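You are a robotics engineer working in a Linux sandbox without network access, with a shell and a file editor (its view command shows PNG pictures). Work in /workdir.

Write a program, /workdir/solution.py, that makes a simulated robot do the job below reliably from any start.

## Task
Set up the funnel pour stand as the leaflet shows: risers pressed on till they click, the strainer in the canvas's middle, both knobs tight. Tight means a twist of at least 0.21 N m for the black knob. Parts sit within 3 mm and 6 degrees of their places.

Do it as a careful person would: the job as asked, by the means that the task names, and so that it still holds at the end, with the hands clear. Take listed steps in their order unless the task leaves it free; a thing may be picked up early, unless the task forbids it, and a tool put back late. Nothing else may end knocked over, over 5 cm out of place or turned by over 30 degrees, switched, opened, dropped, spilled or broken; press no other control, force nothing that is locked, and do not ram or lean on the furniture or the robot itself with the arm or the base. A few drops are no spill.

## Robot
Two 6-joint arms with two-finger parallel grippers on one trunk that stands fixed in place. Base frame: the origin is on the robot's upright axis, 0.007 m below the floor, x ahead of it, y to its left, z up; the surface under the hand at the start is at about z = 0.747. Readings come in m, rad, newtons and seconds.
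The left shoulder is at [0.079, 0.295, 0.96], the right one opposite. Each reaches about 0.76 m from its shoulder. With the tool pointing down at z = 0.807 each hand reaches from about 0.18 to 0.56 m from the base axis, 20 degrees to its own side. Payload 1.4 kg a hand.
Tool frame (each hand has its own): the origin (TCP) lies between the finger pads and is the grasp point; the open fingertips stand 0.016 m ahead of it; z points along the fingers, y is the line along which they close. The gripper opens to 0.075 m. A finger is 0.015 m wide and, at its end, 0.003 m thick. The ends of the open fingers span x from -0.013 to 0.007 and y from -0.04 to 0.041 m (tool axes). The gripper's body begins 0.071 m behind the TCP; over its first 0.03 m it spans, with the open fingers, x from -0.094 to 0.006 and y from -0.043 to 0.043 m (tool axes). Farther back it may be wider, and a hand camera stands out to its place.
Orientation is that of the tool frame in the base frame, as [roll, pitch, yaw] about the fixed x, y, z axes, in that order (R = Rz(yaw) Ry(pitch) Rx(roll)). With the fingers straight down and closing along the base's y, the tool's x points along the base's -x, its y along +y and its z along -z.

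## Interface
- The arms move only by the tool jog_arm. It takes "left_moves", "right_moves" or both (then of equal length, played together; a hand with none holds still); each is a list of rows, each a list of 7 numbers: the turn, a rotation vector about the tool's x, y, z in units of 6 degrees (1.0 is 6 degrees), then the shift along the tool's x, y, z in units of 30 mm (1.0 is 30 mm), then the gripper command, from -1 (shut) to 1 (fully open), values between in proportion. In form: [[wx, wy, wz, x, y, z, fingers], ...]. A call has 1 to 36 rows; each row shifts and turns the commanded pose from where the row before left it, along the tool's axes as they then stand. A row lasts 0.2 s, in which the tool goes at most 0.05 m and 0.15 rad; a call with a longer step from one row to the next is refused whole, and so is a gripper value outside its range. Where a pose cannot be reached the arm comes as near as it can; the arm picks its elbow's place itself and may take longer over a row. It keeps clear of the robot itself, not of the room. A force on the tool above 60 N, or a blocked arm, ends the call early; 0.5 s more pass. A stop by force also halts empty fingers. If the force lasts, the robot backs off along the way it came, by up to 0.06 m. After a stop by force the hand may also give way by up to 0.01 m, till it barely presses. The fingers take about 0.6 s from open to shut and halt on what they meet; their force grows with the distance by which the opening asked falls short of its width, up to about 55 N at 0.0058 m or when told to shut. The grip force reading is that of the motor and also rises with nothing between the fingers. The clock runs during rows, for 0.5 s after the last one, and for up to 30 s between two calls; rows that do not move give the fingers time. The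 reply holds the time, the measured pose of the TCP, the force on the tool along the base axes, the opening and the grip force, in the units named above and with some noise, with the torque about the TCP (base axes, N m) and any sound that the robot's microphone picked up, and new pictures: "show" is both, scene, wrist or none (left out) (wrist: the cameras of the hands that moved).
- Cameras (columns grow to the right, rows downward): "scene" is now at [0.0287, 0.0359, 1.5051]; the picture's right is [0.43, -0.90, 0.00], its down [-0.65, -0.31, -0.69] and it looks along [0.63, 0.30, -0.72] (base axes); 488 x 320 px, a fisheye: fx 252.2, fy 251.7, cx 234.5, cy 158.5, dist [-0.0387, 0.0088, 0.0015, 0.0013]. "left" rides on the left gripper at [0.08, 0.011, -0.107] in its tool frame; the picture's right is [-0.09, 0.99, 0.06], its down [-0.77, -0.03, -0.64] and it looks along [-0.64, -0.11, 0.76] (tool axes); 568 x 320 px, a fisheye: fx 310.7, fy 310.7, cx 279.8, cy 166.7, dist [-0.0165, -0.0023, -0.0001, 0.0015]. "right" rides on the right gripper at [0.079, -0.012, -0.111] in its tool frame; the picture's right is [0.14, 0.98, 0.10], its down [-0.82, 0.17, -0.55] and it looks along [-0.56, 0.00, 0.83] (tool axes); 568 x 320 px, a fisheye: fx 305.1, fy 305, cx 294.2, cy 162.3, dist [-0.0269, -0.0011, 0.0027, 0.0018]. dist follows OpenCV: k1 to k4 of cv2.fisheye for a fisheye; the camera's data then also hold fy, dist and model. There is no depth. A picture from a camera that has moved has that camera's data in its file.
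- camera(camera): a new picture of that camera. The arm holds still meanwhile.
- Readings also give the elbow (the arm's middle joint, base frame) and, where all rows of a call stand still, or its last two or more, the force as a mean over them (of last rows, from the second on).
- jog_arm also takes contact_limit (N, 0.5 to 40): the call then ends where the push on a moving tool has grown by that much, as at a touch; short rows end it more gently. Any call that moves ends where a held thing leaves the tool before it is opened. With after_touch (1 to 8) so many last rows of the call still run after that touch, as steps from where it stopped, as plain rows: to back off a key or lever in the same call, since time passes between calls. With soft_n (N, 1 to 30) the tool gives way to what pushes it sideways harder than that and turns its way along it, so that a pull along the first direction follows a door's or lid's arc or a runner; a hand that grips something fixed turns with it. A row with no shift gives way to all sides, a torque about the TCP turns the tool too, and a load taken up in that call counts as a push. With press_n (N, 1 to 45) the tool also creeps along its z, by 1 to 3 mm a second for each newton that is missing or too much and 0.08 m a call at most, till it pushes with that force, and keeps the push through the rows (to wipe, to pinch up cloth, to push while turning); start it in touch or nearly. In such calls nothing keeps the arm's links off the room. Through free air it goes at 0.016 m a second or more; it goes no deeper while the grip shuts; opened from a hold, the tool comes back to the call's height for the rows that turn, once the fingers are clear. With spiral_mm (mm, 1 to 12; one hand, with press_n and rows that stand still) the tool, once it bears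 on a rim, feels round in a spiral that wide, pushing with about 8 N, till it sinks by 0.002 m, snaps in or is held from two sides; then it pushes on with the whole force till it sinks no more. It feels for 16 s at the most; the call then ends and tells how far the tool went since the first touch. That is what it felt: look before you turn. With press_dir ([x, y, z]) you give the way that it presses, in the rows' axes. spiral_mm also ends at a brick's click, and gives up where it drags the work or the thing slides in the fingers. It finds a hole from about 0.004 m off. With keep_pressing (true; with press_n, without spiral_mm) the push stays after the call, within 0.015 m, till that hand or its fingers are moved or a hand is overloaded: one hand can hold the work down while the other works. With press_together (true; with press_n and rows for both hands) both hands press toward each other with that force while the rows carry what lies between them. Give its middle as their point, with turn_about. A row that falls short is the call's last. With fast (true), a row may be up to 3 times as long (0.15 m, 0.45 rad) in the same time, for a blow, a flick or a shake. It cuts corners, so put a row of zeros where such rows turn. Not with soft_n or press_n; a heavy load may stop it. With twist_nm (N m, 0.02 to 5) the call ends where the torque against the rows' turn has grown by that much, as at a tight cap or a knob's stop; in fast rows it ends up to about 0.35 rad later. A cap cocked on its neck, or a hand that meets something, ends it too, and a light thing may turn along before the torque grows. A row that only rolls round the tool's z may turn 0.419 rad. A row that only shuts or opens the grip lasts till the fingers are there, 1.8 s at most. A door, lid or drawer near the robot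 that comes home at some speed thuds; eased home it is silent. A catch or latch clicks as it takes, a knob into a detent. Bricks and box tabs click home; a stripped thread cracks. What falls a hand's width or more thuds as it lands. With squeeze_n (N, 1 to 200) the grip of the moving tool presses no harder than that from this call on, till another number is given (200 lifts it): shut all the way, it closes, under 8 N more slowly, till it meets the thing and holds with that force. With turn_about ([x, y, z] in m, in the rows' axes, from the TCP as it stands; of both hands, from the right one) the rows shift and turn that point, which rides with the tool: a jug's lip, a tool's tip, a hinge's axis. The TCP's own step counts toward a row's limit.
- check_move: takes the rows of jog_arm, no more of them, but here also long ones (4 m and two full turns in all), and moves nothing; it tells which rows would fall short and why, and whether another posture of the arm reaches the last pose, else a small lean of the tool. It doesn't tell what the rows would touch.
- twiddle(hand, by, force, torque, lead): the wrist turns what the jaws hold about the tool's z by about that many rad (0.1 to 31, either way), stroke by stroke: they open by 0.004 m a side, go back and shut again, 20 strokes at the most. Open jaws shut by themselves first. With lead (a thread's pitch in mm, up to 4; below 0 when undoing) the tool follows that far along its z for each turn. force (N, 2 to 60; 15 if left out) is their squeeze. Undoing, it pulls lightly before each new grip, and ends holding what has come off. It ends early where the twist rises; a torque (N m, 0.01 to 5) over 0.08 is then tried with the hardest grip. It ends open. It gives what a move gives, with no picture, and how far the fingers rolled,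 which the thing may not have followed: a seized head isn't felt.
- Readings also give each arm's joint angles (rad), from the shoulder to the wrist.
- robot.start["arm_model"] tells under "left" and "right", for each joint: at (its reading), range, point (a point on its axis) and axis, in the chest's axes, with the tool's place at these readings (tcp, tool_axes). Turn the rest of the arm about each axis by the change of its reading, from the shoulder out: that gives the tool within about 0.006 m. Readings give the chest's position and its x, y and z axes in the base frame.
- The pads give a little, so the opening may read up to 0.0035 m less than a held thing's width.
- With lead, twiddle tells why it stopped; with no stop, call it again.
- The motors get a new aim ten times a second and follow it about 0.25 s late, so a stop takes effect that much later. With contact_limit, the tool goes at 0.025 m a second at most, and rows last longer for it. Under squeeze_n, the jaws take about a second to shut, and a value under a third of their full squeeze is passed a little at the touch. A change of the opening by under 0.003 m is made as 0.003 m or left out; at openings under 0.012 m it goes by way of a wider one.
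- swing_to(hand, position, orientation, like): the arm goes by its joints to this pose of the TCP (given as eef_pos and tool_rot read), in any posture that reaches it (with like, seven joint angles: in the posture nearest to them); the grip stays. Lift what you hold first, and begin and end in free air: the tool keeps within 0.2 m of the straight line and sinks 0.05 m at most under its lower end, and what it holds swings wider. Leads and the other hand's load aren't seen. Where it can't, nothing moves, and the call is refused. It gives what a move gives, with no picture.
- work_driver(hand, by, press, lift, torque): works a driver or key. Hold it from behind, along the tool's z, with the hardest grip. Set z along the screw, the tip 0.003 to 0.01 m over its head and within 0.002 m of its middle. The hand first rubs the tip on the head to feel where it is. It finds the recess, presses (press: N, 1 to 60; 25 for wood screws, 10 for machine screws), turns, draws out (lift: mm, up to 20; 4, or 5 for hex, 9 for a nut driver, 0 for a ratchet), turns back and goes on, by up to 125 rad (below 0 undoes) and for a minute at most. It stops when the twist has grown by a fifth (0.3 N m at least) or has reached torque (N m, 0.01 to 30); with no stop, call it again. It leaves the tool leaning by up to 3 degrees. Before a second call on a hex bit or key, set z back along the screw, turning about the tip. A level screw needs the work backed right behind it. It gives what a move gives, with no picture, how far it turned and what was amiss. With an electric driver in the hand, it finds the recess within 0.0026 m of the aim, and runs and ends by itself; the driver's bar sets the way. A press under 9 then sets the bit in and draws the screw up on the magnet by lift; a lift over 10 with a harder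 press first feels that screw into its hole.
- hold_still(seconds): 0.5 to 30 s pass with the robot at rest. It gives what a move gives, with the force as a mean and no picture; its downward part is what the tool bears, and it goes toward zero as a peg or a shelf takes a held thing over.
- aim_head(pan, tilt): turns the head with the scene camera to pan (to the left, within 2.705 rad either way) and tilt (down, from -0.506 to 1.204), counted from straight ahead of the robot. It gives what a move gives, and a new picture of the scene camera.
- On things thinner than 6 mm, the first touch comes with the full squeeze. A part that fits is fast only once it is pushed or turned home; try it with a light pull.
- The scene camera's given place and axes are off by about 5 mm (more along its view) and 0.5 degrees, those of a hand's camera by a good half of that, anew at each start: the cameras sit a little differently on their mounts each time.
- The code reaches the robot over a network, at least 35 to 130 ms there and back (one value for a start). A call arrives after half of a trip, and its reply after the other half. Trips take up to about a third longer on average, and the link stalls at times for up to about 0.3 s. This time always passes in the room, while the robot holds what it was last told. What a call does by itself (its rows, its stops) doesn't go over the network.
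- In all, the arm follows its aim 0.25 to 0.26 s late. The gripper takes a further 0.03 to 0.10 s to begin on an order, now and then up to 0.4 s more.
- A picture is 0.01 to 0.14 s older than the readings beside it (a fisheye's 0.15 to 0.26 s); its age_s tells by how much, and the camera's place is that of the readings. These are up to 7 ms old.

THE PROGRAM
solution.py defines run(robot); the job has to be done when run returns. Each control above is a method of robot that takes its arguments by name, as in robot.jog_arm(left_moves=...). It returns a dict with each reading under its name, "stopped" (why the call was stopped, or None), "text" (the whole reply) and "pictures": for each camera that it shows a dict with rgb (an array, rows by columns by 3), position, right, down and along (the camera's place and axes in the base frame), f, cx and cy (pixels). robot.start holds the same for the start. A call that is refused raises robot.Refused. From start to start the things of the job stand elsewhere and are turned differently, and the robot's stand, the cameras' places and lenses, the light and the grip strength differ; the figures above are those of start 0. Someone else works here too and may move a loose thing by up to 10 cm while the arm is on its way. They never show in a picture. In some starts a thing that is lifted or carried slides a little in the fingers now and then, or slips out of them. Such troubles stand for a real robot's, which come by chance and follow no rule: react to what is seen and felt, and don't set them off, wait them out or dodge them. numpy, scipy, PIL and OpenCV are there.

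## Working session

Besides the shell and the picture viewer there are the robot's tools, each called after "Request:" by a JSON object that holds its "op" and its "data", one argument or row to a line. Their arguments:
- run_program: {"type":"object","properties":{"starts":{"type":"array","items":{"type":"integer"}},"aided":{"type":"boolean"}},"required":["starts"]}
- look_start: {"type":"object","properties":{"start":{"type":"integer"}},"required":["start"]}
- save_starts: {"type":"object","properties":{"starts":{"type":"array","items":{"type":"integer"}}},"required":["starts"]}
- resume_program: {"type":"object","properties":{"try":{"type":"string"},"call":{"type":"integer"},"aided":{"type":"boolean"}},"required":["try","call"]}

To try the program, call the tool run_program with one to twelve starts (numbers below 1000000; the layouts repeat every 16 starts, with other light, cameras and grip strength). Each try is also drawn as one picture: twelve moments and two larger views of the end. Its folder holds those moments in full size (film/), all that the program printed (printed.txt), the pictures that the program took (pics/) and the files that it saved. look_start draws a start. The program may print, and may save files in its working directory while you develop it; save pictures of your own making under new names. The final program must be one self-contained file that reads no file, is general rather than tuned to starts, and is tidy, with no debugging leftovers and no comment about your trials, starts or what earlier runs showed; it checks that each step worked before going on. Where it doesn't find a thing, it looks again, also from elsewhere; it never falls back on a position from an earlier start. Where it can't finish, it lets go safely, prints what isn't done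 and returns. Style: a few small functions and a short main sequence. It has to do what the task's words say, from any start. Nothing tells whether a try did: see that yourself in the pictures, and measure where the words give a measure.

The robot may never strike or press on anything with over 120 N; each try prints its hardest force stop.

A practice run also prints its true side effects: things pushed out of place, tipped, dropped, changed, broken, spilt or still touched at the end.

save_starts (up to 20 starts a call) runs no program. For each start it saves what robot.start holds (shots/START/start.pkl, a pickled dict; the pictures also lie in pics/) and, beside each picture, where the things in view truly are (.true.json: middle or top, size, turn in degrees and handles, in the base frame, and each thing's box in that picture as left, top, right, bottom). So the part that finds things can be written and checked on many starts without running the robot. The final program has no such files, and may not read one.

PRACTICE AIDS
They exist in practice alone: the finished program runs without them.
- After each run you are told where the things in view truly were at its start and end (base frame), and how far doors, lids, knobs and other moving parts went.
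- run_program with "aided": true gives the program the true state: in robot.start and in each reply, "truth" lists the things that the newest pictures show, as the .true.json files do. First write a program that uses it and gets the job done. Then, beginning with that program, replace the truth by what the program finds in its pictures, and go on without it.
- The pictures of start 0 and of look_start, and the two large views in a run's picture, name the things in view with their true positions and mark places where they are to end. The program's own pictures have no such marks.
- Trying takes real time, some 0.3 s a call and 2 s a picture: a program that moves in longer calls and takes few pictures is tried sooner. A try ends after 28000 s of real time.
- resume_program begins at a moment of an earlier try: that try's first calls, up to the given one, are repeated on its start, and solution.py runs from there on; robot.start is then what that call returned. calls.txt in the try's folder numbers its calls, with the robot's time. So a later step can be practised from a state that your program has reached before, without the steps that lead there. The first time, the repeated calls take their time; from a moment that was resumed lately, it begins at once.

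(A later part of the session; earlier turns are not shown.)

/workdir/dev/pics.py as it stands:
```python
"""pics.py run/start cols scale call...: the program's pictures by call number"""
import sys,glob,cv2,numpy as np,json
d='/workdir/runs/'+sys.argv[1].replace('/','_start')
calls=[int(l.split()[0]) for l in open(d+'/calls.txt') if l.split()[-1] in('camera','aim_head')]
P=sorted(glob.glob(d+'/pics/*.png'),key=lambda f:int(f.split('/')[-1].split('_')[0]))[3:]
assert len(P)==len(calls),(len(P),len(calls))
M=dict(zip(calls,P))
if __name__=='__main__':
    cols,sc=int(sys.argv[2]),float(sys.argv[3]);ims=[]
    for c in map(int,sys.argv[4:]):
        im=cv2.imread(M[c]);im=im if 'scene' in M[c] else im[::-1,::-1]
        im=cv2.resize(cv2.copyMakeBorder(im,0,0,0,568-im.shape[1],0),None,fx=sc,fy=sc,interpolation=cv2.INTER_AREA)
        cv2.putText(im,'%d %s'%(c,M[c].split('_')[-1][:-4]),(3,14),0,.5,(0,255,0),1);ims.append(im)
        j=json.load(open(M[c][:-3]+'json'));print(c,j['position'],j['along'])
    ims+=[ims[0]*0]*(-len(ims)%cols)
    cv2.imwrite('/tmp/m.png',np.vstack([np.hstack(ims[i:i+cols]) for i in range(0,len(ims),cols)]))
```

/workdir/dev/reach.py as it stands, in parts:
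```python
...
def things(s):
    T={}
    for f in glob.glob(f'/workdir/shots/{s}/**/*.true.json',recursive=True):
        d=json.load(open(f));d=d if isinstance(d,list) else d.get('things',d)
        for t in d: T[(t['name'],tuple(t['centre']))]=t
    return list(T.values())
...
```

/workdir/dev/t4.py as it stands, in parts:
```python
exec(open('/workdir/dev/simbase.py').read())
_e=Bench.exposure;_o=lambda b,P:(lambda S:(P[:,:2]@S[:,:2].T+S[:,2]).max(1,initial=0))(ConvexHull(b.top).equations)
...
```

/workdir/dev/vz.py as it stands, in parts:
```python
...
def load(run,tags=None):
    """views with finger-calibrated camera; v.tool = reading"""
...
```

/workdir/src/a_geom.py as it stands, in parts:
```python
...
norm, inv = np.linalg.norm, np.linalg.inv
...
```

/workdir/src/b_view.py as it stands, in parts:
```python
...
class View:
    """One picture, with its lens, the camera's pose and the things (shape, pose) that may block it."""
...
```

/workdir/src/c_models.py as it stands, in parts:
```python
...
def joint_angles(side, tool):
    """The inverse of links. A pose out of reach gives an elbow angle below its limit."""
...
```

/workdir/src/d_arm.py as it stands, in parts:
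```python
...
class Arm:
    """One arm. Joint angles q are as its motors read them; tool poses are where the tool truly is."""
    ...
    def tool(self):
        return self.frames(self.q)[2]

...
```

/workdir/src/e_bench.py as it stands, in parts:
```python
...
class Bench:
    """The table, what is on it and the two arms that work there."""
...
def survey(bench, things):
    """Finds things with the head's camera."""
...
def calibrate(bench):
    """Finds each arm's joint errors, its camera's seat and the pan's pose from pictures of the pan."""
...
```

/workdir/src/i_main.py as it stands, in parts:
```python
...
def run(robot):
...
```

Request:
{"op": "run_program", "data": {
  "starts": [136,137,138,139,140,141,142,143,144,145,146,147]
}}

```text
start 136: the program ran to its end; ended at 3250 s after 1788 calls; force stops 0; side effects: none; picture: runs/073_start136/film.png
truly, at the start (base frame, m): drip pan middle [0.538, -0.104, 0.761], turned -88.0 degrees; primed canvas middle [0.577, 0.169, 0.789], turned 61.0 degrees; pink strainer middle [0.262, -0.434, 0.757], turned -8.0 degrees; square post middle [0.345, 0.198, 0.754], turned 72.0 degrees; square post middle [0.454, 0.172, 0.754], turned 44.0 degrees; oak bridge middle [0.36, -0.025, 0.763], turned 90.0 degrees; purple funnel middle [0.635, -0.41, 0.777], turned -163.0 degrees; white funnel middle [0.329, -0.442, 0.777], turned -25.0 degrees; teal funnel middle [0.433, -0.563, 0.777], turned 68.0 degrees; yellow riser middle [0.463, -0.305, 0.759], turned -171.0 degrees; yellow riser middle [0.317, -0.326, 0.759], turned -103.0 degrees; yellow riser middle [0.297, -0.228, 0.759], turned -160.0 degrees; yellow riser middle [0.38, -0.499, 0.759], turned -92.0 degrees; black knob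 middle [0.267, -0.532, 0.752], turned -85.0 degrees; black knob middle [0.615, -0.476, 0.752], turned -141.0 degrees; wooden rest middle [0.583, 0.17, 0.769], turned -101.0 degrees
truly, at the end (base frame, m): drip pan middle [0.54, -0.106, 0.761], turned -89.0 degrees; primed canvas middle [0.54, -0.106, 0.791], turned 91.0 degrees; pink strainer middle [0.54, -0.105, 0.812], turned -98.0 degrees; square post middle [0.538, 0.019, 0.823], turned -92.0 degrees; square post middle [0.541, -0.231, 0.823], turned 88.0 degrees; oak bridge middle [0.54, -0.107, 0.882], turned 91.0 degrees; purple funnel middle [0.539, -0.051, 0.892], turned -116.0 degrees; white funnel middle [0.54, -0.106, 0.892], turned 17.0 degrees; teal funnel middle [0.541, -0.163, 0.892], turned -159.0 degrees; yellow riser middle [0.582, -0.147, 0.772], turned 90.0 degrees; yellow riser middle [0.498, -0.149, 0.772], turned 41.0 degrees; black knob middle [0.541, -0.231, 0.895], turned 134.0 degrees; black knob middle [0.538, 0.019, 0.895], turned -61.0 degrees; white box right lid wing middle [0.422, 0.805, 0.745], turned to 0.0 degrees (shut 90.0, open 0.0)
truly, parts that move: white box right lid wing turns from 90 (shut) to 0 (open) degrees: 0 at the start, 0 to 0 on the way, 0 at the end
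The stand is set up.

start 137: the program ran to its end; ended at 3603 s after 1936 calls; force stops 0; side effects: none; picture: runs/073_start137/film.png
truly, at the start (base frame, m): drip pan middle [0.556, 0.032, 0.762], turned -74.0 degrees; primed canvas middle [0.593, 0.34, 0.79], turned -156.0 degrees; pink strainer middle [0.401, -0.441, 0.758], turned -81.0 degrees; square post middle [0.463, 0.3, 0.755], turned 87.0 degrees; square post middle [0.395, 0.299, 0.755], turned 106.0 degrees; oak bridge middle [0.347, 0.065, 0.764], turned 103.0 degrees; purple funnel middle [0.358, -0.301, 0.778], turned -23.0 degrees; white funnel middle [0.509, -0.437, 0.778], turned 74.0 degrees; teal funnel middle [0.362, -0.221, 0.778], turned -125.0 degrees; yellow riser middle [0.35, -0.408, 0.76], turned -69.0 degrees; yellow riser middle [0.675, -0.198, 0.76], turned -55.0 degrees; yellow riser middle [0.512, -0.226, 0.76], turned -175.0 degrees; yellow riser middle [0.434, -0.305, 0.76], turned -136.0 degrees; black knob middle [0.682, -0.4, 0.753], turned 32.0 degrees; black knob middle [0.392, -0.132, 0.753], turned -111.0 degrees; wooden trestle middle [0.368, 0.067, 0.752], turned -65.0 degrees
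truly, at the end (base frame, m): drip pan middle [0.556, 0.032, 0.762], turned -74.0 degrees; primed canvas middle [0.556, 0.032, 0.792], turned -164.0 degrees; pink strainer middle [0.557, 0.032, 0.813], turned -60.0 degrees; square post middle [0.522, 0.152, 0.824], turned -77.0 degrees; square post middle [0.589, -0.088, 0.824], turned 13.0 degrees; oak bridge middle [0.557, 0.031, 0.883], turned 106.0 degrees; purple funnel middle [0.542, 0.085, 0.893], turned 167.0 degrees; white funnel middle [0.557, 0.032, 0.893], turned 65.0 degrees; teal funnel middle [0.573, -0.023, 0.893], turned -136.0 degrees; yellow riser middle [0.527, -0.02, 0.773], turned -73.0 degrees; black knob middle [0.522, 0.152, 0.896], turned -136.0 degrees; black knob middle [0.589, -0.088, 0.896], turned 18.0 degrees; white box lid flap middle [0.359, 0.829, 0.746], turned to 0.0 degrees (shut 90.0, open 0.0)
truly, parts that move: white box lid flap turns from 90 (shut) to 0 (open) degrees: 0 at the start, 0 to 0 on the way, 0 at the end
The stand is set up.

start 138: the program ran to its end; ended at 4436 s after 2396 calls; force stops 0; side effects: none; picture: runs/073_start138/film.png
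truly, at the start (base frame, m): drip pan middle [0.562, 0.045, 0.763], turned -77.0 degrees; primed canvas middle [0.524, 0.308, 0.791], turned 154.0 degrees; pink strainer middle [0.361, -0.388, 0.759], turned 162.0 degrees; square post middle [0.293, 0.295, 0.756], turned 88.0 degrees; square post middle [0.372, 0.342, 0.756], turned 78.0 degrees; oak bridge middle [0.34, 0.035, 0.765], turned 102.0 degrees; purple funnel middle [0.467, -0.296, 0.779], turned 180.0 degrees; white funnel middle [0.479, -0.376, 0.779], turned -49.0 degrees; teal funnel middle [0.704, -0.355, 0.779], turned 154.0 degrees; yellow riser middle [0.67, -0.213, 0.761], turned 55.0 degrees; yellow riser middle [0.351, -0.223, 0.761], turned -176.0 degrees; yellow riser middle [0.458, -0.206, 0.761], turned -100.0 degrees; yellow riser middle [0.412, -0.24, 0.761], turned 44.0 degrees; black knob middle [0.533, -0.382, 0.754], turned -92.0 degrees; wooden trestle middle [0.328, 0.023, 0.753], turned -93.0 degrees; wooden rest middle [0.524, 0.308, 0.771], turned -84.0 degrees
truly, at the end (base frame, m): drip pan middle [0.581, 0.033, 0.763], turned -76.0 degrees; primed canvas middle [0.58, 0.033, 0.793], turned 104.0 degrees; pink strainer middle [0.58, 0.033, 0.814], turned 130.0 degrees; square post middle [0.551, 0.154, 0.825], turned -79.0 degrees; square post middle [0.611, -0.089, 0.825], turned 11.0 degrees; oak bridge middle [0.581, 0.034, 0.884], turned 104.0 degrees; purple funnel middle [0.568, 0.089, 0.894], turned -94.0 degrees; white funnel middle [0.426, -0.009, 0.779], turned 148.0 degrees; teal funnel middle [0.704, -0.355, 0.779], turned 154.0 degrees; black knob middle [0.611, -0.089, 0.897], turned 61.0 degrees; black knob middle [0.551, 0.154, 0.897], turned 41.0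 degrees; white box lid flap middle [0.332, 0.824, 0.747], turned to 0.0 degrees (shut 90.0, open 0.0)
truly, parts that move: white box lid flap turns from 90 (shut) to 0 (open) degrees: 0 at the start, 0 to 0 on the way, 0 at the end; white box right lid wing turns from 90 (shut) to 0 (open) degrees: 0 at the start, 0 to 0 on the way, 0 at the end; white box lid turns from 90 (shut) to 0 (open) degrees: 0 at the start, 0 to 0 on the way, 0 at the end
Not finished: the white funnel isn't in its place. Not in place: teal funnel, white funnel.

start 139: the program ran to its end; ended at 3317 s after 1844 calls; force stops 0; side effects: none; picture: runs/073_start139/film.png
truly, at the start (base frame, m): drip pan middle [0.4, 0.108, 0.748], turned -87.0 degrees; primed canvas middle [0.421, 0.383, 0.776], turned -73.0 degrees; pink strainer middle [0.608, -0.076, 0.744], turned 9.0 degrees; square post middle [0.27, 0.455, 0.741], turned 95.0 degrees; square post middle [0.339, 0.372, 0.741], turned 67.0 degrees; oak bridge middle [0.249, 0.152, 0.75], turned 96.0 degrees; purple funnel middle [0.684, -0.239, 0.764], turned 61.0 degrees; white funnel middle [0.597, -0.271, 0.764], turned 69.0 degrees; teal funnel middle [0.391, -0.309, 0.764], turned 156.0 degrees; yellow riser middle [0.227, -0.249, 0.746], turned 167.0 degrees; yellow riser middle [0.355, -0.214, 0.746], turned -54.0 degrees; yellow riser middle [0.3, -0.267, 0.746], turned -93.0 degrees; yellow riser middle [0.578, -0.14, 0.746], turned 125.0 degrees; black knob middle [0.375, -0.123, 0.739], turned 169.0 degrees; black knob middle [0.265, -0.145, 0.739], turned -38.0 degrees; wooden trestle middle [0.25, 0.158, 0.738], turned -85.0 degrees
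truly, at the end (base frame, m): drip pan middle [0.4, 0.108, 0.748], turned -87.0 degrees; primed canvas middle [0.401, 0.109, 0.778], turned -87.0 degrees; pink strainer middle [0.401, 0.11, 0.799], turned -16.0 degrees; square post middle [0.406, -0.016, 0.81], turned 90.0 degrees; square post middle [0.394, 0.233, 0.81], turned -89.0 degrees; oak bridge middle [0.401, 0.109, 0.869], turned 93.0 degrees; purple funnel middle [0.399, 0.164, 0.879], turned 125.0 degrees; white funnel middle [0.401, 0.109, 0.879], turned 102.0 degrees; teal funnel middle [0.403, 0.053, 0.879], turned -22.0 degrees; black knob middle [0.406, -0.016, 0.882], turned -36.0 degrees; black knob middle [0.394, 0.233, 0.882], turned -113.0 degrees; wooden rest middle [0.418, 0.386, 0.756], turned -76.0 degrees
The stand is set up.

start 140: the program ran to its end; ended at 3506 s after 1977 calls; force stops 0; side effects: none; picture: runs/073_start140/film.png
truly, at the start (base frame, m): drip pan middle [0.555, -0.07, 0.765], turned -90.0 degrees; primed canvas middle [0.568, 0.187, 0.793], turned 110.0 degrees; pink strainer middle [0.723, -0.341, 0.76], turned -39.0 degrees; square post middle [0.401, 0.225, 0.758], turned 85.0 degrees; square post middle [0.463, 0.251, 0.758], turned 97.0 degrees; oak bridge middle [0.389, -0.007, 0.767], turned -98.0 degrees; purple funnel middle [0.498, -0.511, 0.781], turned 8.0 degrees; white funnel middle [0.307, -0.472, 0.781], turned 80.0 degrees; teal funnel middle [0.308, -0.154, 0.781], turned 167.0 degrees; yellow riser middle [0.311, -0.222, 0.763], turned -10.0 degrees; yellow riser middle [0.378, -0.285, 0.763], turned -85.0 degrees; yellow riser middle [0.474, -0.365, 0.763], turned -48.0 degrees; yellow riser middle [0.64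, -0.519, 0.763], turned -57.0 degrees; black knob middle [0.466, -0.281, 0.756], turned -63.0 degrees; black knob middle [0.311, -0.371, 0.756], turned 144.0 degrees; wooden trestle middle [0.407, -0.005, 0.755], turned -86.0 degrees
truly, at the end (base frame, m): drip pan middle [0.557, -0.07, 0.765], turned -91.0 degrees; primed canvas middle [0.558, -0.069, 0.795], turned 89.0 degrees; pink strainer middle [0.559, -0.069, 0.816], turned 106.0 degrees; square post middle [0.561, 0.055, 0.827], turned -93.0 degrees; square post middle [0.555, -0.194, 0.827], turned 87.0 degrees; oak bridge middle [0.559, -0.07, 0.886], turned -91.0 degrees; purple funnel middle [0.561, -0.013, 0.896], turned -74.0 degrees; white funnel middle [0.56, -0.07, 0.896], turned 136.0 degrees; teal funnel middle [0.558, -0.126, 0.896], turned 152.0 degrees; black knob middle [0.562, 0.055, 0.899], turned 12.0 degrees; black knob middle [0.556, -0.194, 0.899], turned 9.0 degrees
The stand is set up.

start 141: the program ran to its end; ended at 2530 s after 1434 calls; force stops 0; side effects: none; picture: runs/073_start141/film.png
truly, at the start (base frame, m): drip pan middle [0.454, 0.026, 0.753], turned 90.0 degrees; primed canvas middle [0.447, 0.299, 0.781], turned 157.0 degrees; pink strainer middle [0.417, -0.364, 0.748], turned -3.0 degrees; square post middle [0.235, 0.307, 0.746], turned 90.0 degrees; square post middle [0.324, 0.354, 0.746], turned 51.0 degrees; oak bridge middle [0.282, 0.082, 0.755], turned 82.0 degrees; purple funnel middle [0.234, -0.371, 0.769], turned -70.0 degrees; white funnel middle [0.282, -0.45, 0.769], turned -6.0 degrees; teal funnel middle [0.588, -0.267, 0.769], turned 159.0 degrees; yellow riser middle [0.381, -0.259, 0.751], turned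 99.0 degrees; yellow riser middle [0.231, -0.295, 0.751], turned 11.0 degrees; yellow riser middle [0.605, -0.168, 0.751], turned -114.0 degrees; yellow riser middle [0.249, -0.199, 0.751], turned 29.0 degrees; black knob middle [0.287, -0.364, 0.744], turned -8.0 degrees; black knob middle [0.296, -0.178, 0.744], turned 123.0 degrees; wooden trestle middle [0.296, 0.075, 0.743], turned -90.0 degrees
truly, at the end (base frame, m): drip pan middle [0.454, 0.026, 0.753], turned 90.0 degrees; primed canvas middle [0.454, 0.025, 0.782], turned 90.0 degrees; pink strainer middle [0.454, 0.026, 0.803], turned -131.0 degrees; square post middle [0.453, -0.099, 0.815], turned 87.0 degrees; square post middle [0.455, 0.151, 0.815], turned -93.0 degrees; oak bridge middle [0.453, 0.026, 0.874], turned 90.0 degrees; purple funnel middle [0.453, -0.03, 0.884], turned 31.0 degrees; white funnel middle [0.453, 0.026, 0.884], turned 0.0 degrees; teal funnel middle [0.453, 0.082, 0.884], turned -146.0 degrees; black knob middle [0.455, 0.151, 0.887], turned 89.0 degrees; black knob middle [0.453, -0.099, 0.887], turned 160.0 degrees; white box lid flap middle [0.369, 0.835, 0.737], turned to 0.0 degrees (shut 90.0, open 0.0); wooden rest middle [0.452, 0.296, 0.761], turned -113.0 degrees
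truly, parts that move: white box lid flap turns from 90 (shut) to 0 (open) degrees: 0 at the start, 0 to 0 on the way, 0 at the end
The stand is set up.

start 142: the program ran to its end; ended at 2765 s after 1535 calls; force stops 0; side effects: none; picture: runs/073_start142/film.png
truly, at the start (base frame, m): drip pan middle [0.458, 0.031, 0.751], turned 76.0 degrees; primed canvas middle [0.51, 0.323, 0.779], turned 79.0 degrees; pink strainer middle [0.395, -0.275, 0.746], turned -174.0 degrees; square post middle [0.284, 0.239, 0.744], turned 70.0 degrees; square post middle [0.392, 0.333, 0.744], turned 83.0 degrees; oak bridge middle [0.281, -0.003, 0.753], turned 99.0 degrees; purple funnel middle [0.636, -0.226, 0.767], turned 1.0 degrees; white funnel middle [0.523, -0.379, 0.767], turned -164.0 degrees; teal funnel middle [0.383, -0.184, 0.767], turned -177.0 degrees; yellow riser middle [0.237, -0.297, 0.749], turned -103.0 degrees; yellow riser middle [0.267, -0.408, 0.749], turned -25.0 degrees; yellow riser middle [0.213, -0.203, 0.749], turned 113.0 degrees; yellow riser middle [0.348, -0.378, 0.749], turned -20.0 degrees; black knob middle [0.213, -0.345, 0.742], turned 131.0 degrees; black knob middle [0.585, -0.33, 0.742], turned -145.0 degrees; wooden trestle middle [0.274, -0.018, 0.741], turned -83.0 degrees
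truly, at the end (base frame, m): drip pan middle [0.458, 0.031, 0.751], turned 76.0 degrees; primed canvas middle [0.459, 0.031, 0.78], turned -14.0 degrees; pink strainer middle [0.458, 0.031, 0.801], turned -152.0 degrees; square post middle [0.428, -0.091, 0.812], turned -14.0 degrees; square post middle [0.488, 0.152, 0.812], turned -106.0 degrees; oak bridge middle [0.458, 0.031, 0.872], turned 76.0 degrees; purple funnel middle [0.444, -0.023, 0.882], turned 81.0 degrees; white funnel middle [0.458, 0.031, 0.882], turned -9.0 degrees; teal funnel middle [0.472, 0.085, 0.882], turned 74.0 degrees; black knob middle [0.488, 0.152, 0.885], turned 85.0 degrees; black knob middle [0.428, -0.091, 0.885], turned -3.0 degrees
truly, parts that move: white box lid flap turns from 90 (shut) to 0 (open) degrees: 0 at the start, 0 to 0 on the way, 0 at the end
The stand is set up.

start 143: the program ran to its end; ended at 2870 s after 1596 calls; force stops 0; side effects: none; picture: runs/073_start143/film.png
truly, at the start (base frame, m): drip pan middle [0.47, 0.082, 0.76], turned -97.0 degrees; primed canvas middle [0.441, 0.348, 0.788], turned -98.0 degrees; pink strainer middle [0.633, -0.049, 0.756], turned -64.0 degrees; square post middle [0.259, 0.31, 0.753], turned 86.0 degrees; square post middle [0.305, 0.296, 0.753], turned 95.0 degrees; oak bridge middle [0.296, 0.061, 0.762], turned 83.0 degrees; purple funnel middle [0.607, -0.219, 0.776], turned -94.0 degrees; white funnel middle [0.498, -0.13, 0.776], turned -71.0 degrees; teal funnel middle [0.555, -0.403, 0.776], turned -118.0 degrees; yellow riser middle [0.433, -0.154, 0.758], turned -157.0 degrees; yellow riser middle [0.27, -0.382, 0.758], turned -130.0 degrees; yellow riser middle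 [0.645, -0.334, 0.758], turned 93.0 degrees; yellow riser middle [0.442, -0.335, 0.758], turned -156.0 degrees; black knob middle [0.355, -0.256, 0.751], turned -59.0 degrees; black knob middle [0.36, -0.327, 0.751], turned -3.0 degrees; wooden trestle middle [0.282, 0.061, 0.75], turned -90.0 degrees
truly, at the end (base frame, m): drip pan middle [0.47, 0.082, 0.76], turned -97.0 degrees; primed canvas middle [0.469, 0.082, 0.79], turned 173.0 degrees; pink strainer middle [0.469, 0.081, 0.811], turned -90.0 degrees; square post middle [0.454, -0.042, 0.822], turned -100.0 degrees; square post middle [0.486, 0.207, 0.822], turned -99.0 degrees; oak bridge middle [0.469, 0.082, 0.881], turned 83.0 degrees; purple funnel middle [0.478, 0.138, 0.891], turned 9.0 degrees; white funnel middle [0.47, 0.082, 0.891], turned -37.0 degrees; teal funnel middle [0.463, 0.027, 0.891], turned 58.0 degrees; black knob middle [0.454, -0.042, 0.894], turned -31.0 degrees; black knob middle [0.486, 0.207, 0.894], turned -150.0 degrees; wooden rest middle [0.44, 0.333, 0.768], turned -38.0 degrees; white box lid flap middle [0.314, 0.832, 0.744], turned to 0.0 degrees (shut 90.0, open 0.0)
truly, parts that move: white box lid flap turns from 90 (shut) to 0 (open) degrees: 0 at the start, 0 to 0 on the way, 0 at the end
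The stand is set up.

start 144: the program ran to its end; ended at 2785 s after 1537 calls; force stops 0; side effects: none; picture: runs/073_start144/film.png
truly, at the start (base frame, m): drip pan middle [0.502, 0.194, 0.764], turned -89.0 degrees; primed canvas middle [0.49, 0.463, 0.792], turned 92.0 degrees; pink strainer middle [0.385, -0.297, 0.759], turned 6.0 degrees; square post middle [0.297, 0.467, 0.757], turned 98.0 degrees; square post middle [0.368, 0.439, 0.757], turned 109.0 degrees; oak bridge middle [0.304, 0.207, 0.766], turned 100.0 degrees; purple funnel middle [0.641, -0.045, 0.78], turned 94.0 degrees; white funnel middle [0.32, -0.197, 0.78], turned -167.0 degrees; teal funnel middle [0.494, -0.074, 0.761], turned 159.0 degrees; yellow riser middle [0.426, -0.023, 0.762], turned 141.0 degrees; yellow riser middle [0.395, -0.203, 0.762], turned 76.0 degrees; yellow riser middle [0.287, -0.062, 0.762], turned -94.0 degrees; yellow riser middle [0.486, -0.21, 0.762], turned -49.0 degrees; black knob middle [0.3, 0.02, 0.755], turned -145.0 degrees; black knob middle [0.346, -0.016, 0.755], turned 168.0 degrees; wooden trestle middle [0.304, 0.207, 0.754], turned -90.0 degrees
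truly, at the end (base frame, m): drip pan middle [0.499, 0.193, 0.764], turned -90.0 degrees; primed canvas middle [0.5, 0.192, 0.793], turned 0.0 degrees; pink strainer middle [0.5, 0.193, 0.814], turned -7.0 degrees; square post middle [0.499, 0.068, 0.825], turned -93.0 degrees; square post middle [0.498, 0.318, 0.825], turned -91.0 degrees; oak bridge middle [0.499, 0.192, 0.885], turned -90.0 degrees; purple funnel middle [0.499, 0.248, 0.895], turned 110.0 degrees; white funnel middle [0.5, 0.193, 0.895], turned 17.0 degrees; teal funnel middle [0.499, 0.136, 0.895], turned -2.0 degrees; black knob middle [0.499, 0.068, 0.898], turned 8.0 degrees; black knob middle [0.498, 0.318, 0.898], turned 42.0 degrees; wooden rest middle [0.475, 0.445, 0.772], turned -89.0 degrees; wooden trestle middle [0.305, 0.207, 0.754], turned -90.0 degrees
The stand is set up.

start 145: the program ran to its end; ended at 3068 s after 1720 calls; force stops 0; side effects: none; picture: runs/073_start145/film.png
truly, at the start (base frame, m): drip pan middle [0.449, -0.011, 0.755], turned -84.0 degrees; primed canvas middle [0.558, 0.295, 0.783], turned -59.0 degrees; pink strainer middle [0.336, -0.405, 0.75], turned -5.0 degrees; square post middle [0.231, 0.208, 0.748], turned 91.0 degrees; square post middle [0.433, 0.294, 0.748], turned 85.0 degrees; oak bridge middle [0.292, 0.024, 0.757], turned 94.0 degrees; purple funnel middle [0.457, -0.293, 0.771], turned 121.0 degrees; white funnel middle [0.362, -0.317, 0.771], turned -126.0 degrees; teal funnel middle [0.279, -0.271, 0.771], turned -99.0 degrees; yellow riser middle [0.674, -0.313, 0.753], turned 117.0 degrees; yellow riser middle [0.378, -0.241, 0.753], turned 19.0 degrees; yellow riser middle [0.615, -0.202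, 0.753], turned 173.0 degrees; yellow riser middle [0.321, -0.166, 0.753], turned -106.0 degrees; black knob middle [0.279, -0.438, 0.746], turned -90.0 degrees; black knob middle [0.468, -0.424, 0.746], turned -11.0 degrees; wooden trestle middle [0.292, 0.024, 0.745], turned -86.0 degrees
truly, at the end (base frame, m): drip pan middle [0.449, -0.011, 0.755], turned -84.0 degrees; primed canvas middle [0.448, -0.011, 0.785], turned -83.0 degrees; pink strainer middle [0.448, -0.009, 0.806], turned -164.0 degrees; square post middle [0.435, 0.114, 0.817], turned -86.0 degrees; square post middle [0.463, -0.135, 0.817], turned 93.0 degrees; oak bridge middle [0.449, -0.01, 0.876], turned 96.0 degrees; purple funnel middle [0.444, 0.045, 0.886], turned -4.0 degrees; white funnel middle [0.449, -0.009, 0.886], turned -35.0 degrees; teal funnel middle [0.455, -0.065, 0.886], turned 113.0 degrees; black knob middle [0.435, 0.114, 0.889], turned -33.0 degrees; black knob middle [0.463, -0.135, 0.889], turned 116.0 degrees; white box lid flap middle [0.331, 0.804, 0.739], turned to 0.0 degrees (shut 90.0, open 0.0)
truly, parts that move: white box lid flap turns from 90 (shut) to 0 (open) degrees: 0 at the start, 0 to 0 on the way, 0 at the end; white box right lid wing turns from 90 (shut) to 0 (open) degrees: 0 at the start, 0 to 0 on the way, 0 at the end
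The stand is set up.

start 146: the program ran to its end; ended at 4265 s after 2319 calls; force stops 0; side effects: none; picture: runs/073_start146/film.png
truly, at the start (base frame, m): drip pan middle [0.591, 0.04, 0.766], turned 88.0 degrees; primed canvas middle [0.595, 0.316, 0.794], turned 83.0 degrees; pink strainer middle [0.535, -0.452, 0.762], turned 41.0 degrees; square post middle [0.399, 0.198, 0.759], turned 81.0 degrees; square post middle [0.538, 0.314, 0.759], turned 81.0 degrees; oak bridge middle [0.416, -0.071, 0.768], turned 76.0 degrees; purple funnel middle [0.41, -0.302, 0.782], turned 19.0 degrees; white funnel middle [0.723, -0.312, 0.782], turned -8.0 degrees; teal funnel middle [0.341, -0.282, 0.782], turned -96.0 degrees; yellow riser middle [0.504, -0.305, 0.764], turned 62.0 degrees; yellow riser middle [0.7, -0.214, 0.764], turned -128.0 degrees; yellow riser middle [0.499, -0.378, 0.764], turned -177.0 degrees; yellow riser middle [0.405, -0.43, 0.764], turned -156.0 degrees; black knob middle [0.518, -0.212, 0.757], turned -149.0 degrees; black knob middle [0.325, -0.182, 0.757], turned -24.0 degrees; wooden trestle middle [0.43, -0.064, 0.756], turned -96.0 degrees
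truly, at the end (base frame, m): drip pan middle [0.583, 0.039, 0.766], turned 89.0 degrees; primed canvas middle [0.584, 0.04, 0.796], turned 89.0 degrees; pink strainer middle [0.583, 0.039, 0.817], turned 22.0 degrees; square post middle [0.585, 0.164, 0.828], turned -94.0 degrees; square post middle [0.581, -0.086, 0.828], turned 86.0 degrees; oak bridge middle [0.582, 0.04, 0.887], turned 89.0 degrees; purple funnel middle [0.582, -0.016, 0.897], turned -92.0 degrees; white funnel middle [0.582, 0.04, 0.897], turned -91.0 degrees; teal funnel middle [0.583, 0.097, 0.897], turned -93.0 degrees; black knob middle [0.581, -0.086, 0.9], turned -25.0 degrees; black knob middle [0.585, 0.164, 0.9], turned 122.0 degrees
The stand is set up.

start 147: the program ran to its end; ended at 2922 s after 1631 calls; force stops 0; side effects: none; picture: runs/073_start147/film.png
truly, at the start (base frame, m): drip pan middle [0.42, 0.065, 0.758], turned -91.0 degrees; primed canvas middle [0.39, 0.366, 0.786], turned 74.0 degrees; pink strainer middle [0.333, -0.188, 0.753], turned 27.0 degrees; square post middle [0.276, 0.373, 0.751], turned 85.0 degrees; square post middle [0.326, 0.339, 0.751], turned 93.0 degrees; oak bridge middle [0.27, 0.049, 0.76], turned 90.0 degrees; purple funnel middle [0.353, -0.327, 0.774], turned 63.0 degrees; white funnel middle [0.384, -0.227, 0.755], turned 118.0 degrees; teal funnel middle [0.287, -0.41, 0.774], turned -154.0 degrees; yellow riser middle [0.264, -0.163, 0.756], turned 139.0 degrees; yellow riser middle [0.547, -0.182, 0.756], turned -159.0 degrees; yellow riser middle [0.264, -0.326, 0.756], turned -143.0 degrees; yellow riser middle [0.439, -0.393, 0.756], turned -80.0 degrees; black knob middle [0.238, -0.245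, 0.749], turned 111.0 degrees; black knob middle [0.6, -0.343, 0.749], turned 137.0 degrees; wooden trestle middle [0.27, 0.049, 0.748], turned -90.0 degrees
truly, at the end (base frame, m): drip pan middle [0.42, 0.065, 0.758], turned -91.0 degrees; primed canvas middle [0.42, 0.065, 0.787], turned -1.0 degrees; pink strainer middle [0.419, 0.066, 0.808], turned -161.0 degrees; square post middle [0.423, 0.189, 0.819], turned -93.0 degrees; square post middle [0.418, -0.06, 0.819], turned 86.0 degrees; oak bridge middle [0.42, 0.065, 0.879], turned 89.0 degrees; purple funnel middle [0.422, 0.121, 0.889], turned -177.0 degrees; white funnel middle [0.421, 0.065, 0.889], turned 30.0 degrees; teal funnel middle [0.419, 0.009, 0.889], turned 88.0 degrees; black knob middle [0.423, 0.189, 0.892], turned -64.0 degrees; black knob middle [0.418, -0.06, 0.892], turned -116.0 degrees; wooden rest middle [0.398, 0.365, 0.766], turned -103.0 degrees; white box lid flap middle [0.344, 0.86, 0.742], turned to 0.0 degrees (shut 90.0, open 0.0)
truly, parts that move: white box lid flap turns from 90 (shut) to 0 (open) degrees: 0 at the start, 0 to 0 on the way, 0 at the end
The stand is set up.
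```

```bash
cd /workdir && awk '$1>1750{printf "%s", ($4=="camera"? " C"$1 : $4=="aim_head"? "\nHEAD"$1"("$2")" : $4=="swing_to"? "s" : ".")}' runs/073_start138/calls.txt; echo; for s in 136 137 138 139 140 141 142 143 144 145 146 147; do echo $s $(awk '$4=="aim_head" && $1>60{printf "%s ",$1}' runs/073_start$s/calls.txt); done
```

```text
......s........s........s.s C1778. C1780...s....s.....s......s......s.....s.....s.......s.......s......s..........s......s.....s.....s............s.......s.......s.........s..........s.....s......s.....s......s.........s.........s........s.........s........s........s.........s.........s.........s.........s.......s.......s C2064.s C2067.s C2070.. C2073........... C2085.s C2088...........s C2101.s.s C2106.. C2109....... C2117.s.s C2122 C2123.. C2126 C2127.................... C2148 C2149. C2151....s C2157.s C2160..s.s C2166.. C2169....... C2177.s.s C2182 C2183......... C2193 C2194......... C2204 C2205......... C2215 C2216.............. C2231 C2232. C2234 C2235.......... C2246 C2247......... C2257 C2258. C2260....s.s C2268.s C2271.s C2274s..s
HEAD2279(4140.9).s C2282..s C2286.s C2289.s C2292.s C2295.s C2298.s C2301.s C2304.s C2307.s C2310.s C2313s..s
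HEAD2318(4238.7).s C2321.s C2324s..s
HEAD2329(4268.2).s C2332.s C2335.s C2338.s C2341s..s
HEAD2346(4308.2).s C2349.s C2352s..s
HEAD2357(4336.9).s C2360.s C2363s..s
HEAD2368(4366.2).s C2371.s C2374.s C2377.s C2380s..s
HEAD2385(4406.4).s C2388.s C2391s..s
HEAD2396(4435.9)
136 127
137
138 252 1338 1357 2279 2318 2329 2346 2357 2368 2385 2396
139 146
140
141 260
142 731
143
144 1481
145 734
146
147 283
```

View /workdir/runs/073_start138/film.png

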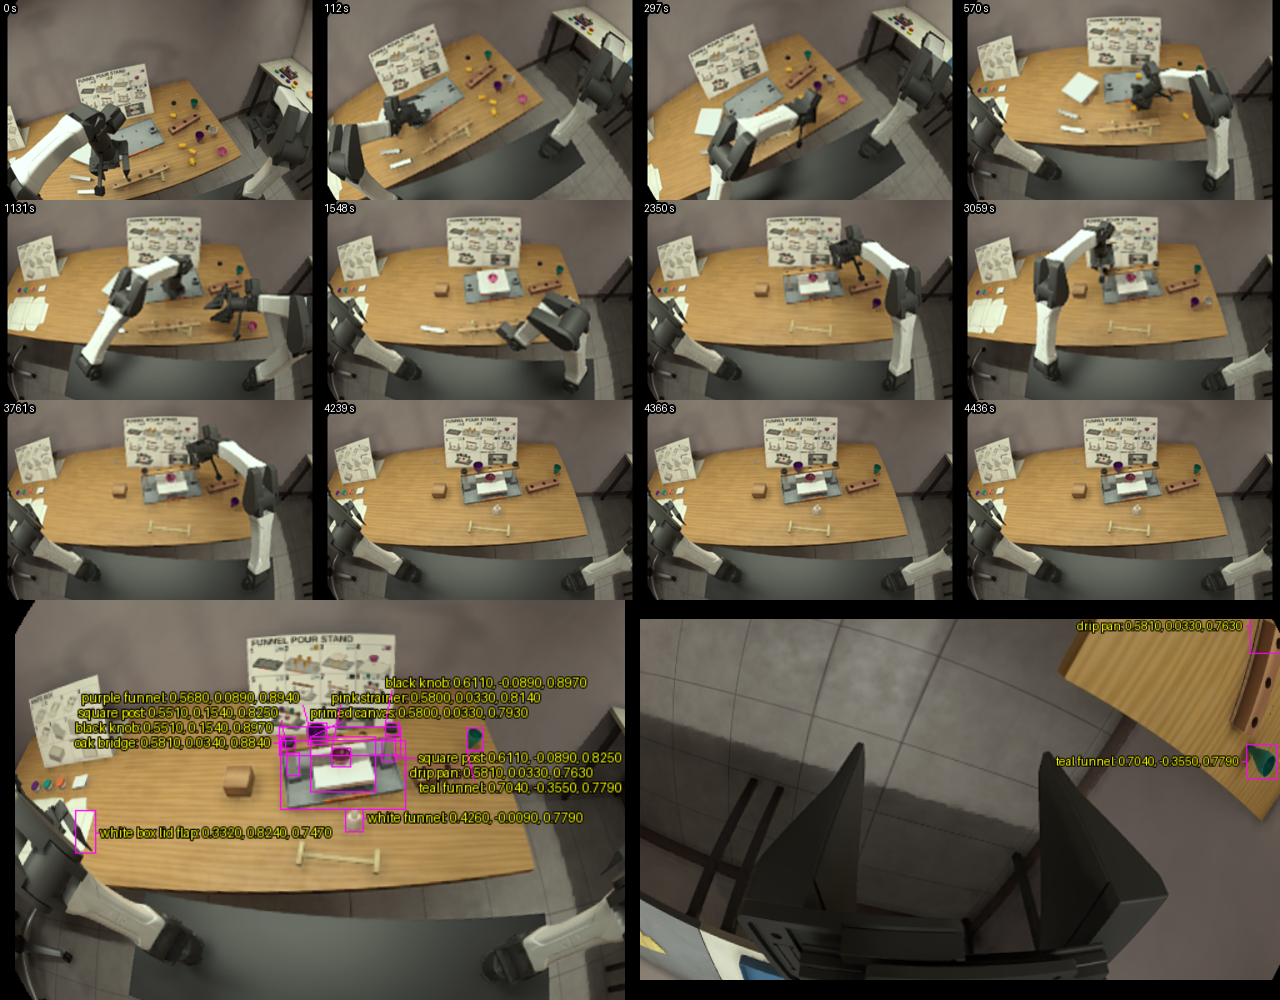

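```bash
cd /workdir && python3 dev/pics.py 073/138 3 0.85 2177 2182 2183 2193 2194 2204 2205 2215 2216 2231 2232 2234 2246 2247 2257 2258 2260 2268 >/dev/null
```

```text
(no output)
```

View /tmp/m.png

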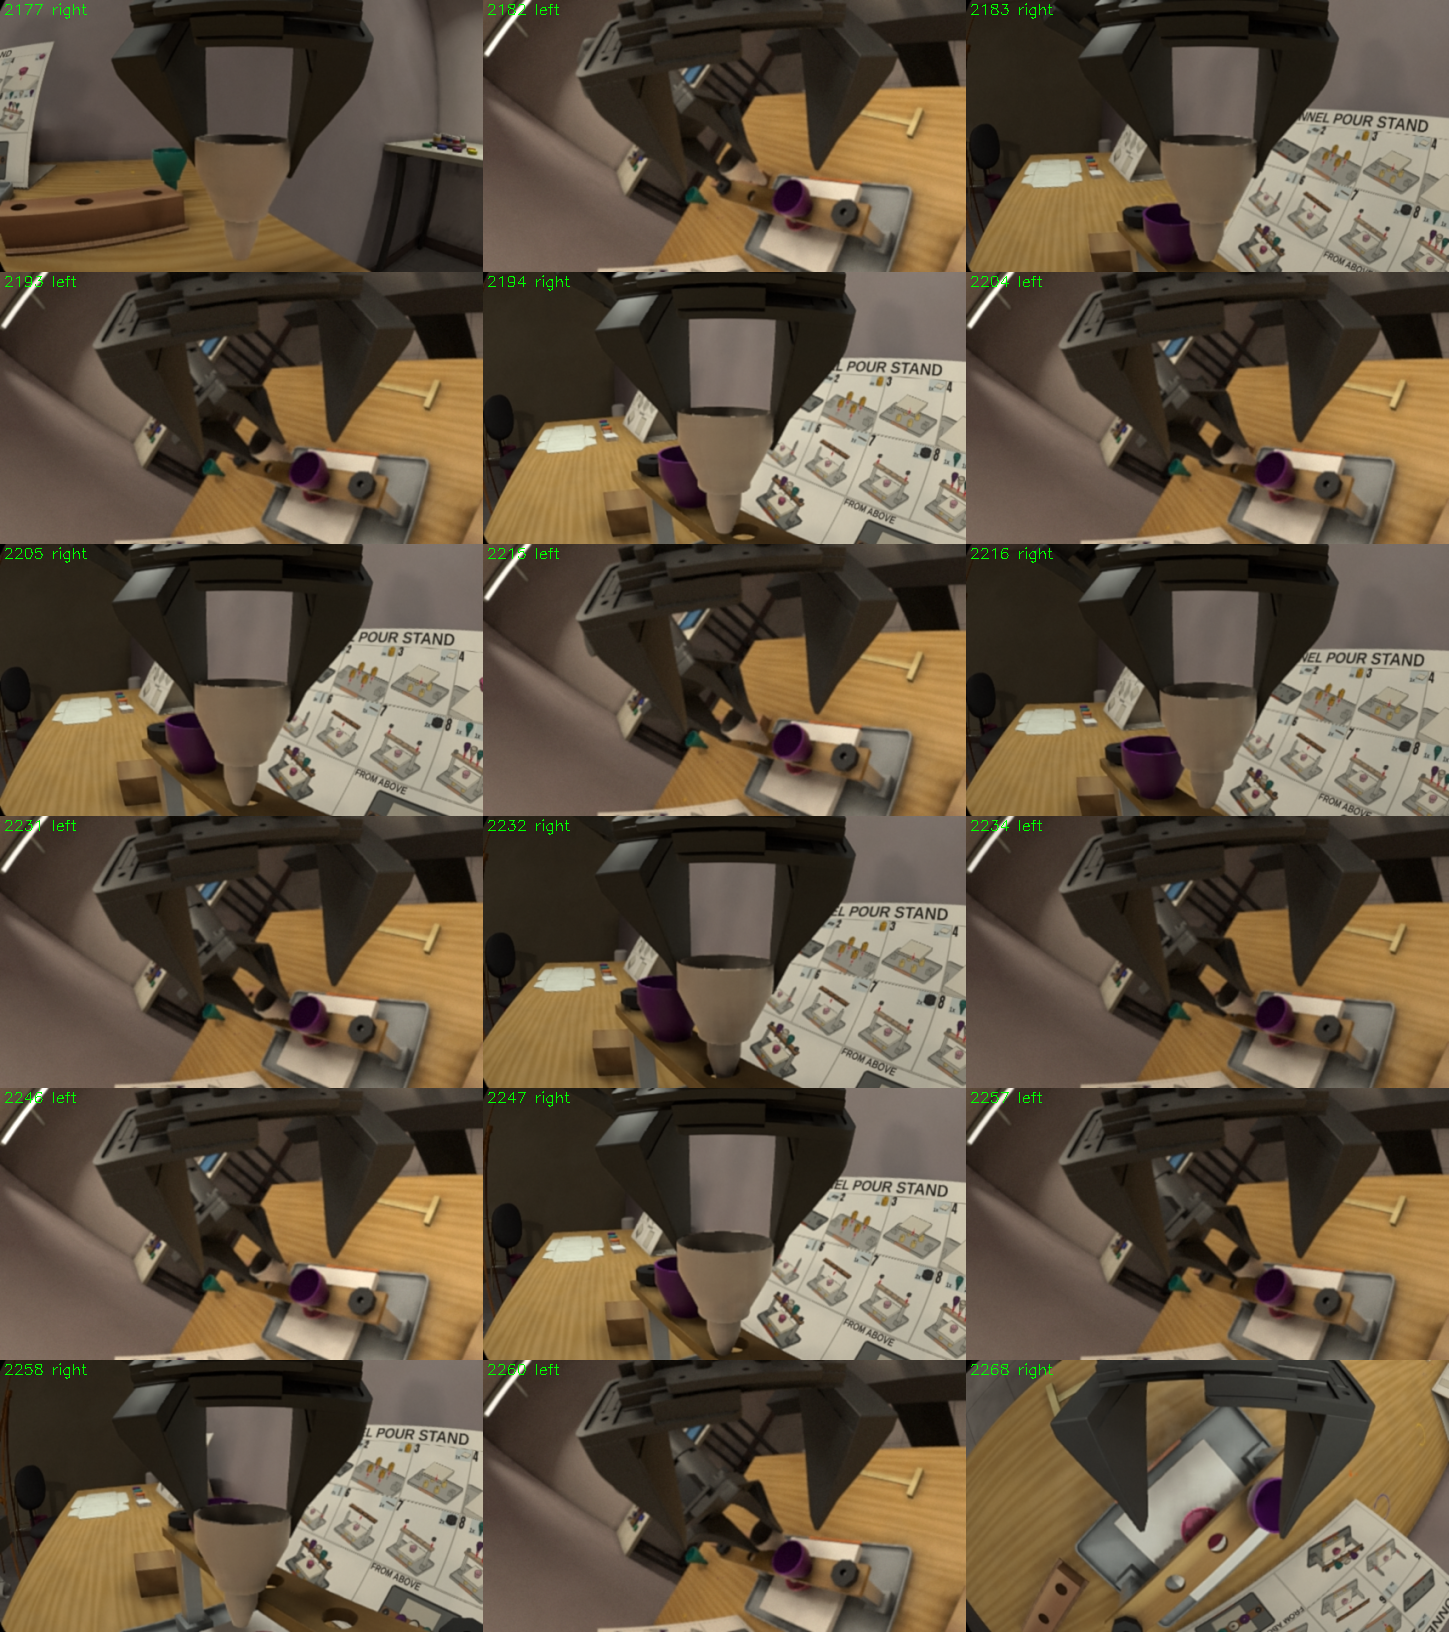

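```bash
cd /workdir && cat src/a_geom.py | sed -n '20,195p' | grep -nE "^def |^class |    def |\"\"\"" | cut -c1-190; cat > dev/replay.py <<'EOF'
"""a bench rebuilt from a tidy run's pictures alone"""
exec(open('/workdir/dev/simbase.py').read())
import json
def pic(f):
    j=json.load(open(f[:-3]+'json'));j['rgb']=cv2.imread(f)[...,::-1];return j
class Replay:
    def __init__(s,run):
        d='/workdir/runs/'+run.replace('/','_start')
        calls=[int(l.split()[0]) for l in open(d+'/calls.txt') if l.split()[-1] in('camera','aim_head')]
        s.M=dict(zip(calls,sorted(glob.glob(d+'/pics/*.png'),key=lambda f:int(f.split('/')[-1].split('_')[0]))[3:]))
        s.start=pickle.load(open('/workdir/shots/%s/start.pkl'%run.split('/')[1],'rb'));s.at=0
    def pose(s,c):
        a=s.bench.arms['left' in s.M[c]];a.q=joint_angles(a.side,View(pic(s.M[c])).pose@inv(a.given_mount))
        if a.held: a.held.pose=a.tool@a.hold
    def next(s,name):
        s.at=min(c for c in s.M if c>s.at and name in s.M[c])
        if name!='scene': s.pose(s.at)
        return dict(pictures={name:pic(s.M[s.at])})
    def camera(s,camera): return s.next(camera)
    def aim_head(s,**k): return s.next('scene')
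def rebuilt(run):
    r=Replay(run);b=r.bench=Bench(r);t=Arm.travel;Arm.travel=lambda *a:None
    survey(b,b.things[:2]);calibrate(b);Arm.travel=t;b.pan.placed=True;return r,b
EOF
echo
```

```text
5:def unit(v):
9:def shift(*offset):
15:def turn(rotvec):
21:def spin(axis, angles):
22:    """Turns about one axis, for one angle or an array of them."""
29:def rotvec(T):
36:def frame(x, y, z, origin=(0, 0, 0)):
40:def apply(T, points):
44:def nudged(T, step):
45:    """T shifted by step[:3] and turned about its own origin by step[3:], both in the outer axes."""
51:def gap(A, B):
52:    """The step that nudges A onto B."""
56:def nearest(poses, T):
60:def heading(T):
61:    """The turn about the vertical that a nearly upright pose has."""
65:def angle(a, b):
71:def box(x, y, z):
72:    """Corners of a box; each argument is a (low, high) pair or a half width."""
77:def ring(radius, z, x=0.0, y=0.0, sides=24):
82:def hole(radius, z, facing=Z, **where):
87:def lathe(*profile, **where):
91:class Shape:
92:    """A union of convex pieces. Marks are lines (points, outward normal) on it, which count `bold` times; open shells hide nothing."""
94:    def __init__(self, pieces, marks=(), shells=(), step=4.0, bold=1):
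120:    def distance(self, points):
121:        """Roughly how far each point lies outside."""
124:    def bottom(self, pose):
127:    def hides(self, points, eye, grow=-0.3 * MM):
136:    def facing(self, eye):
140:    def outline(self, eye):
141:        """Indices of the edge samples that show from a place."""
146:def hidden(obstacles, points, eye):
147:    """Which points the obstacles (shape, pose) hide from a place."""
155:def distance(obstacles, points, reach):
156:    """How far points lie from the nearest obstacle, up to reach."""
166:def clearance(balls, obstacles, reach, floor=0.0):
167:    """The room, up to reach, around each of some balls (centres, radii)."""
172:def joined(parts, shells=()):
173:    """One shape made of several (shape, pose)."""
```

Request:
{"op": "save_starts", "data": {
  "starts": [138]
}}

```text
shots/138: start.pkl, pics/000_scene.true.json, pics/000_right.true.json, pics/000_left.true.json
```

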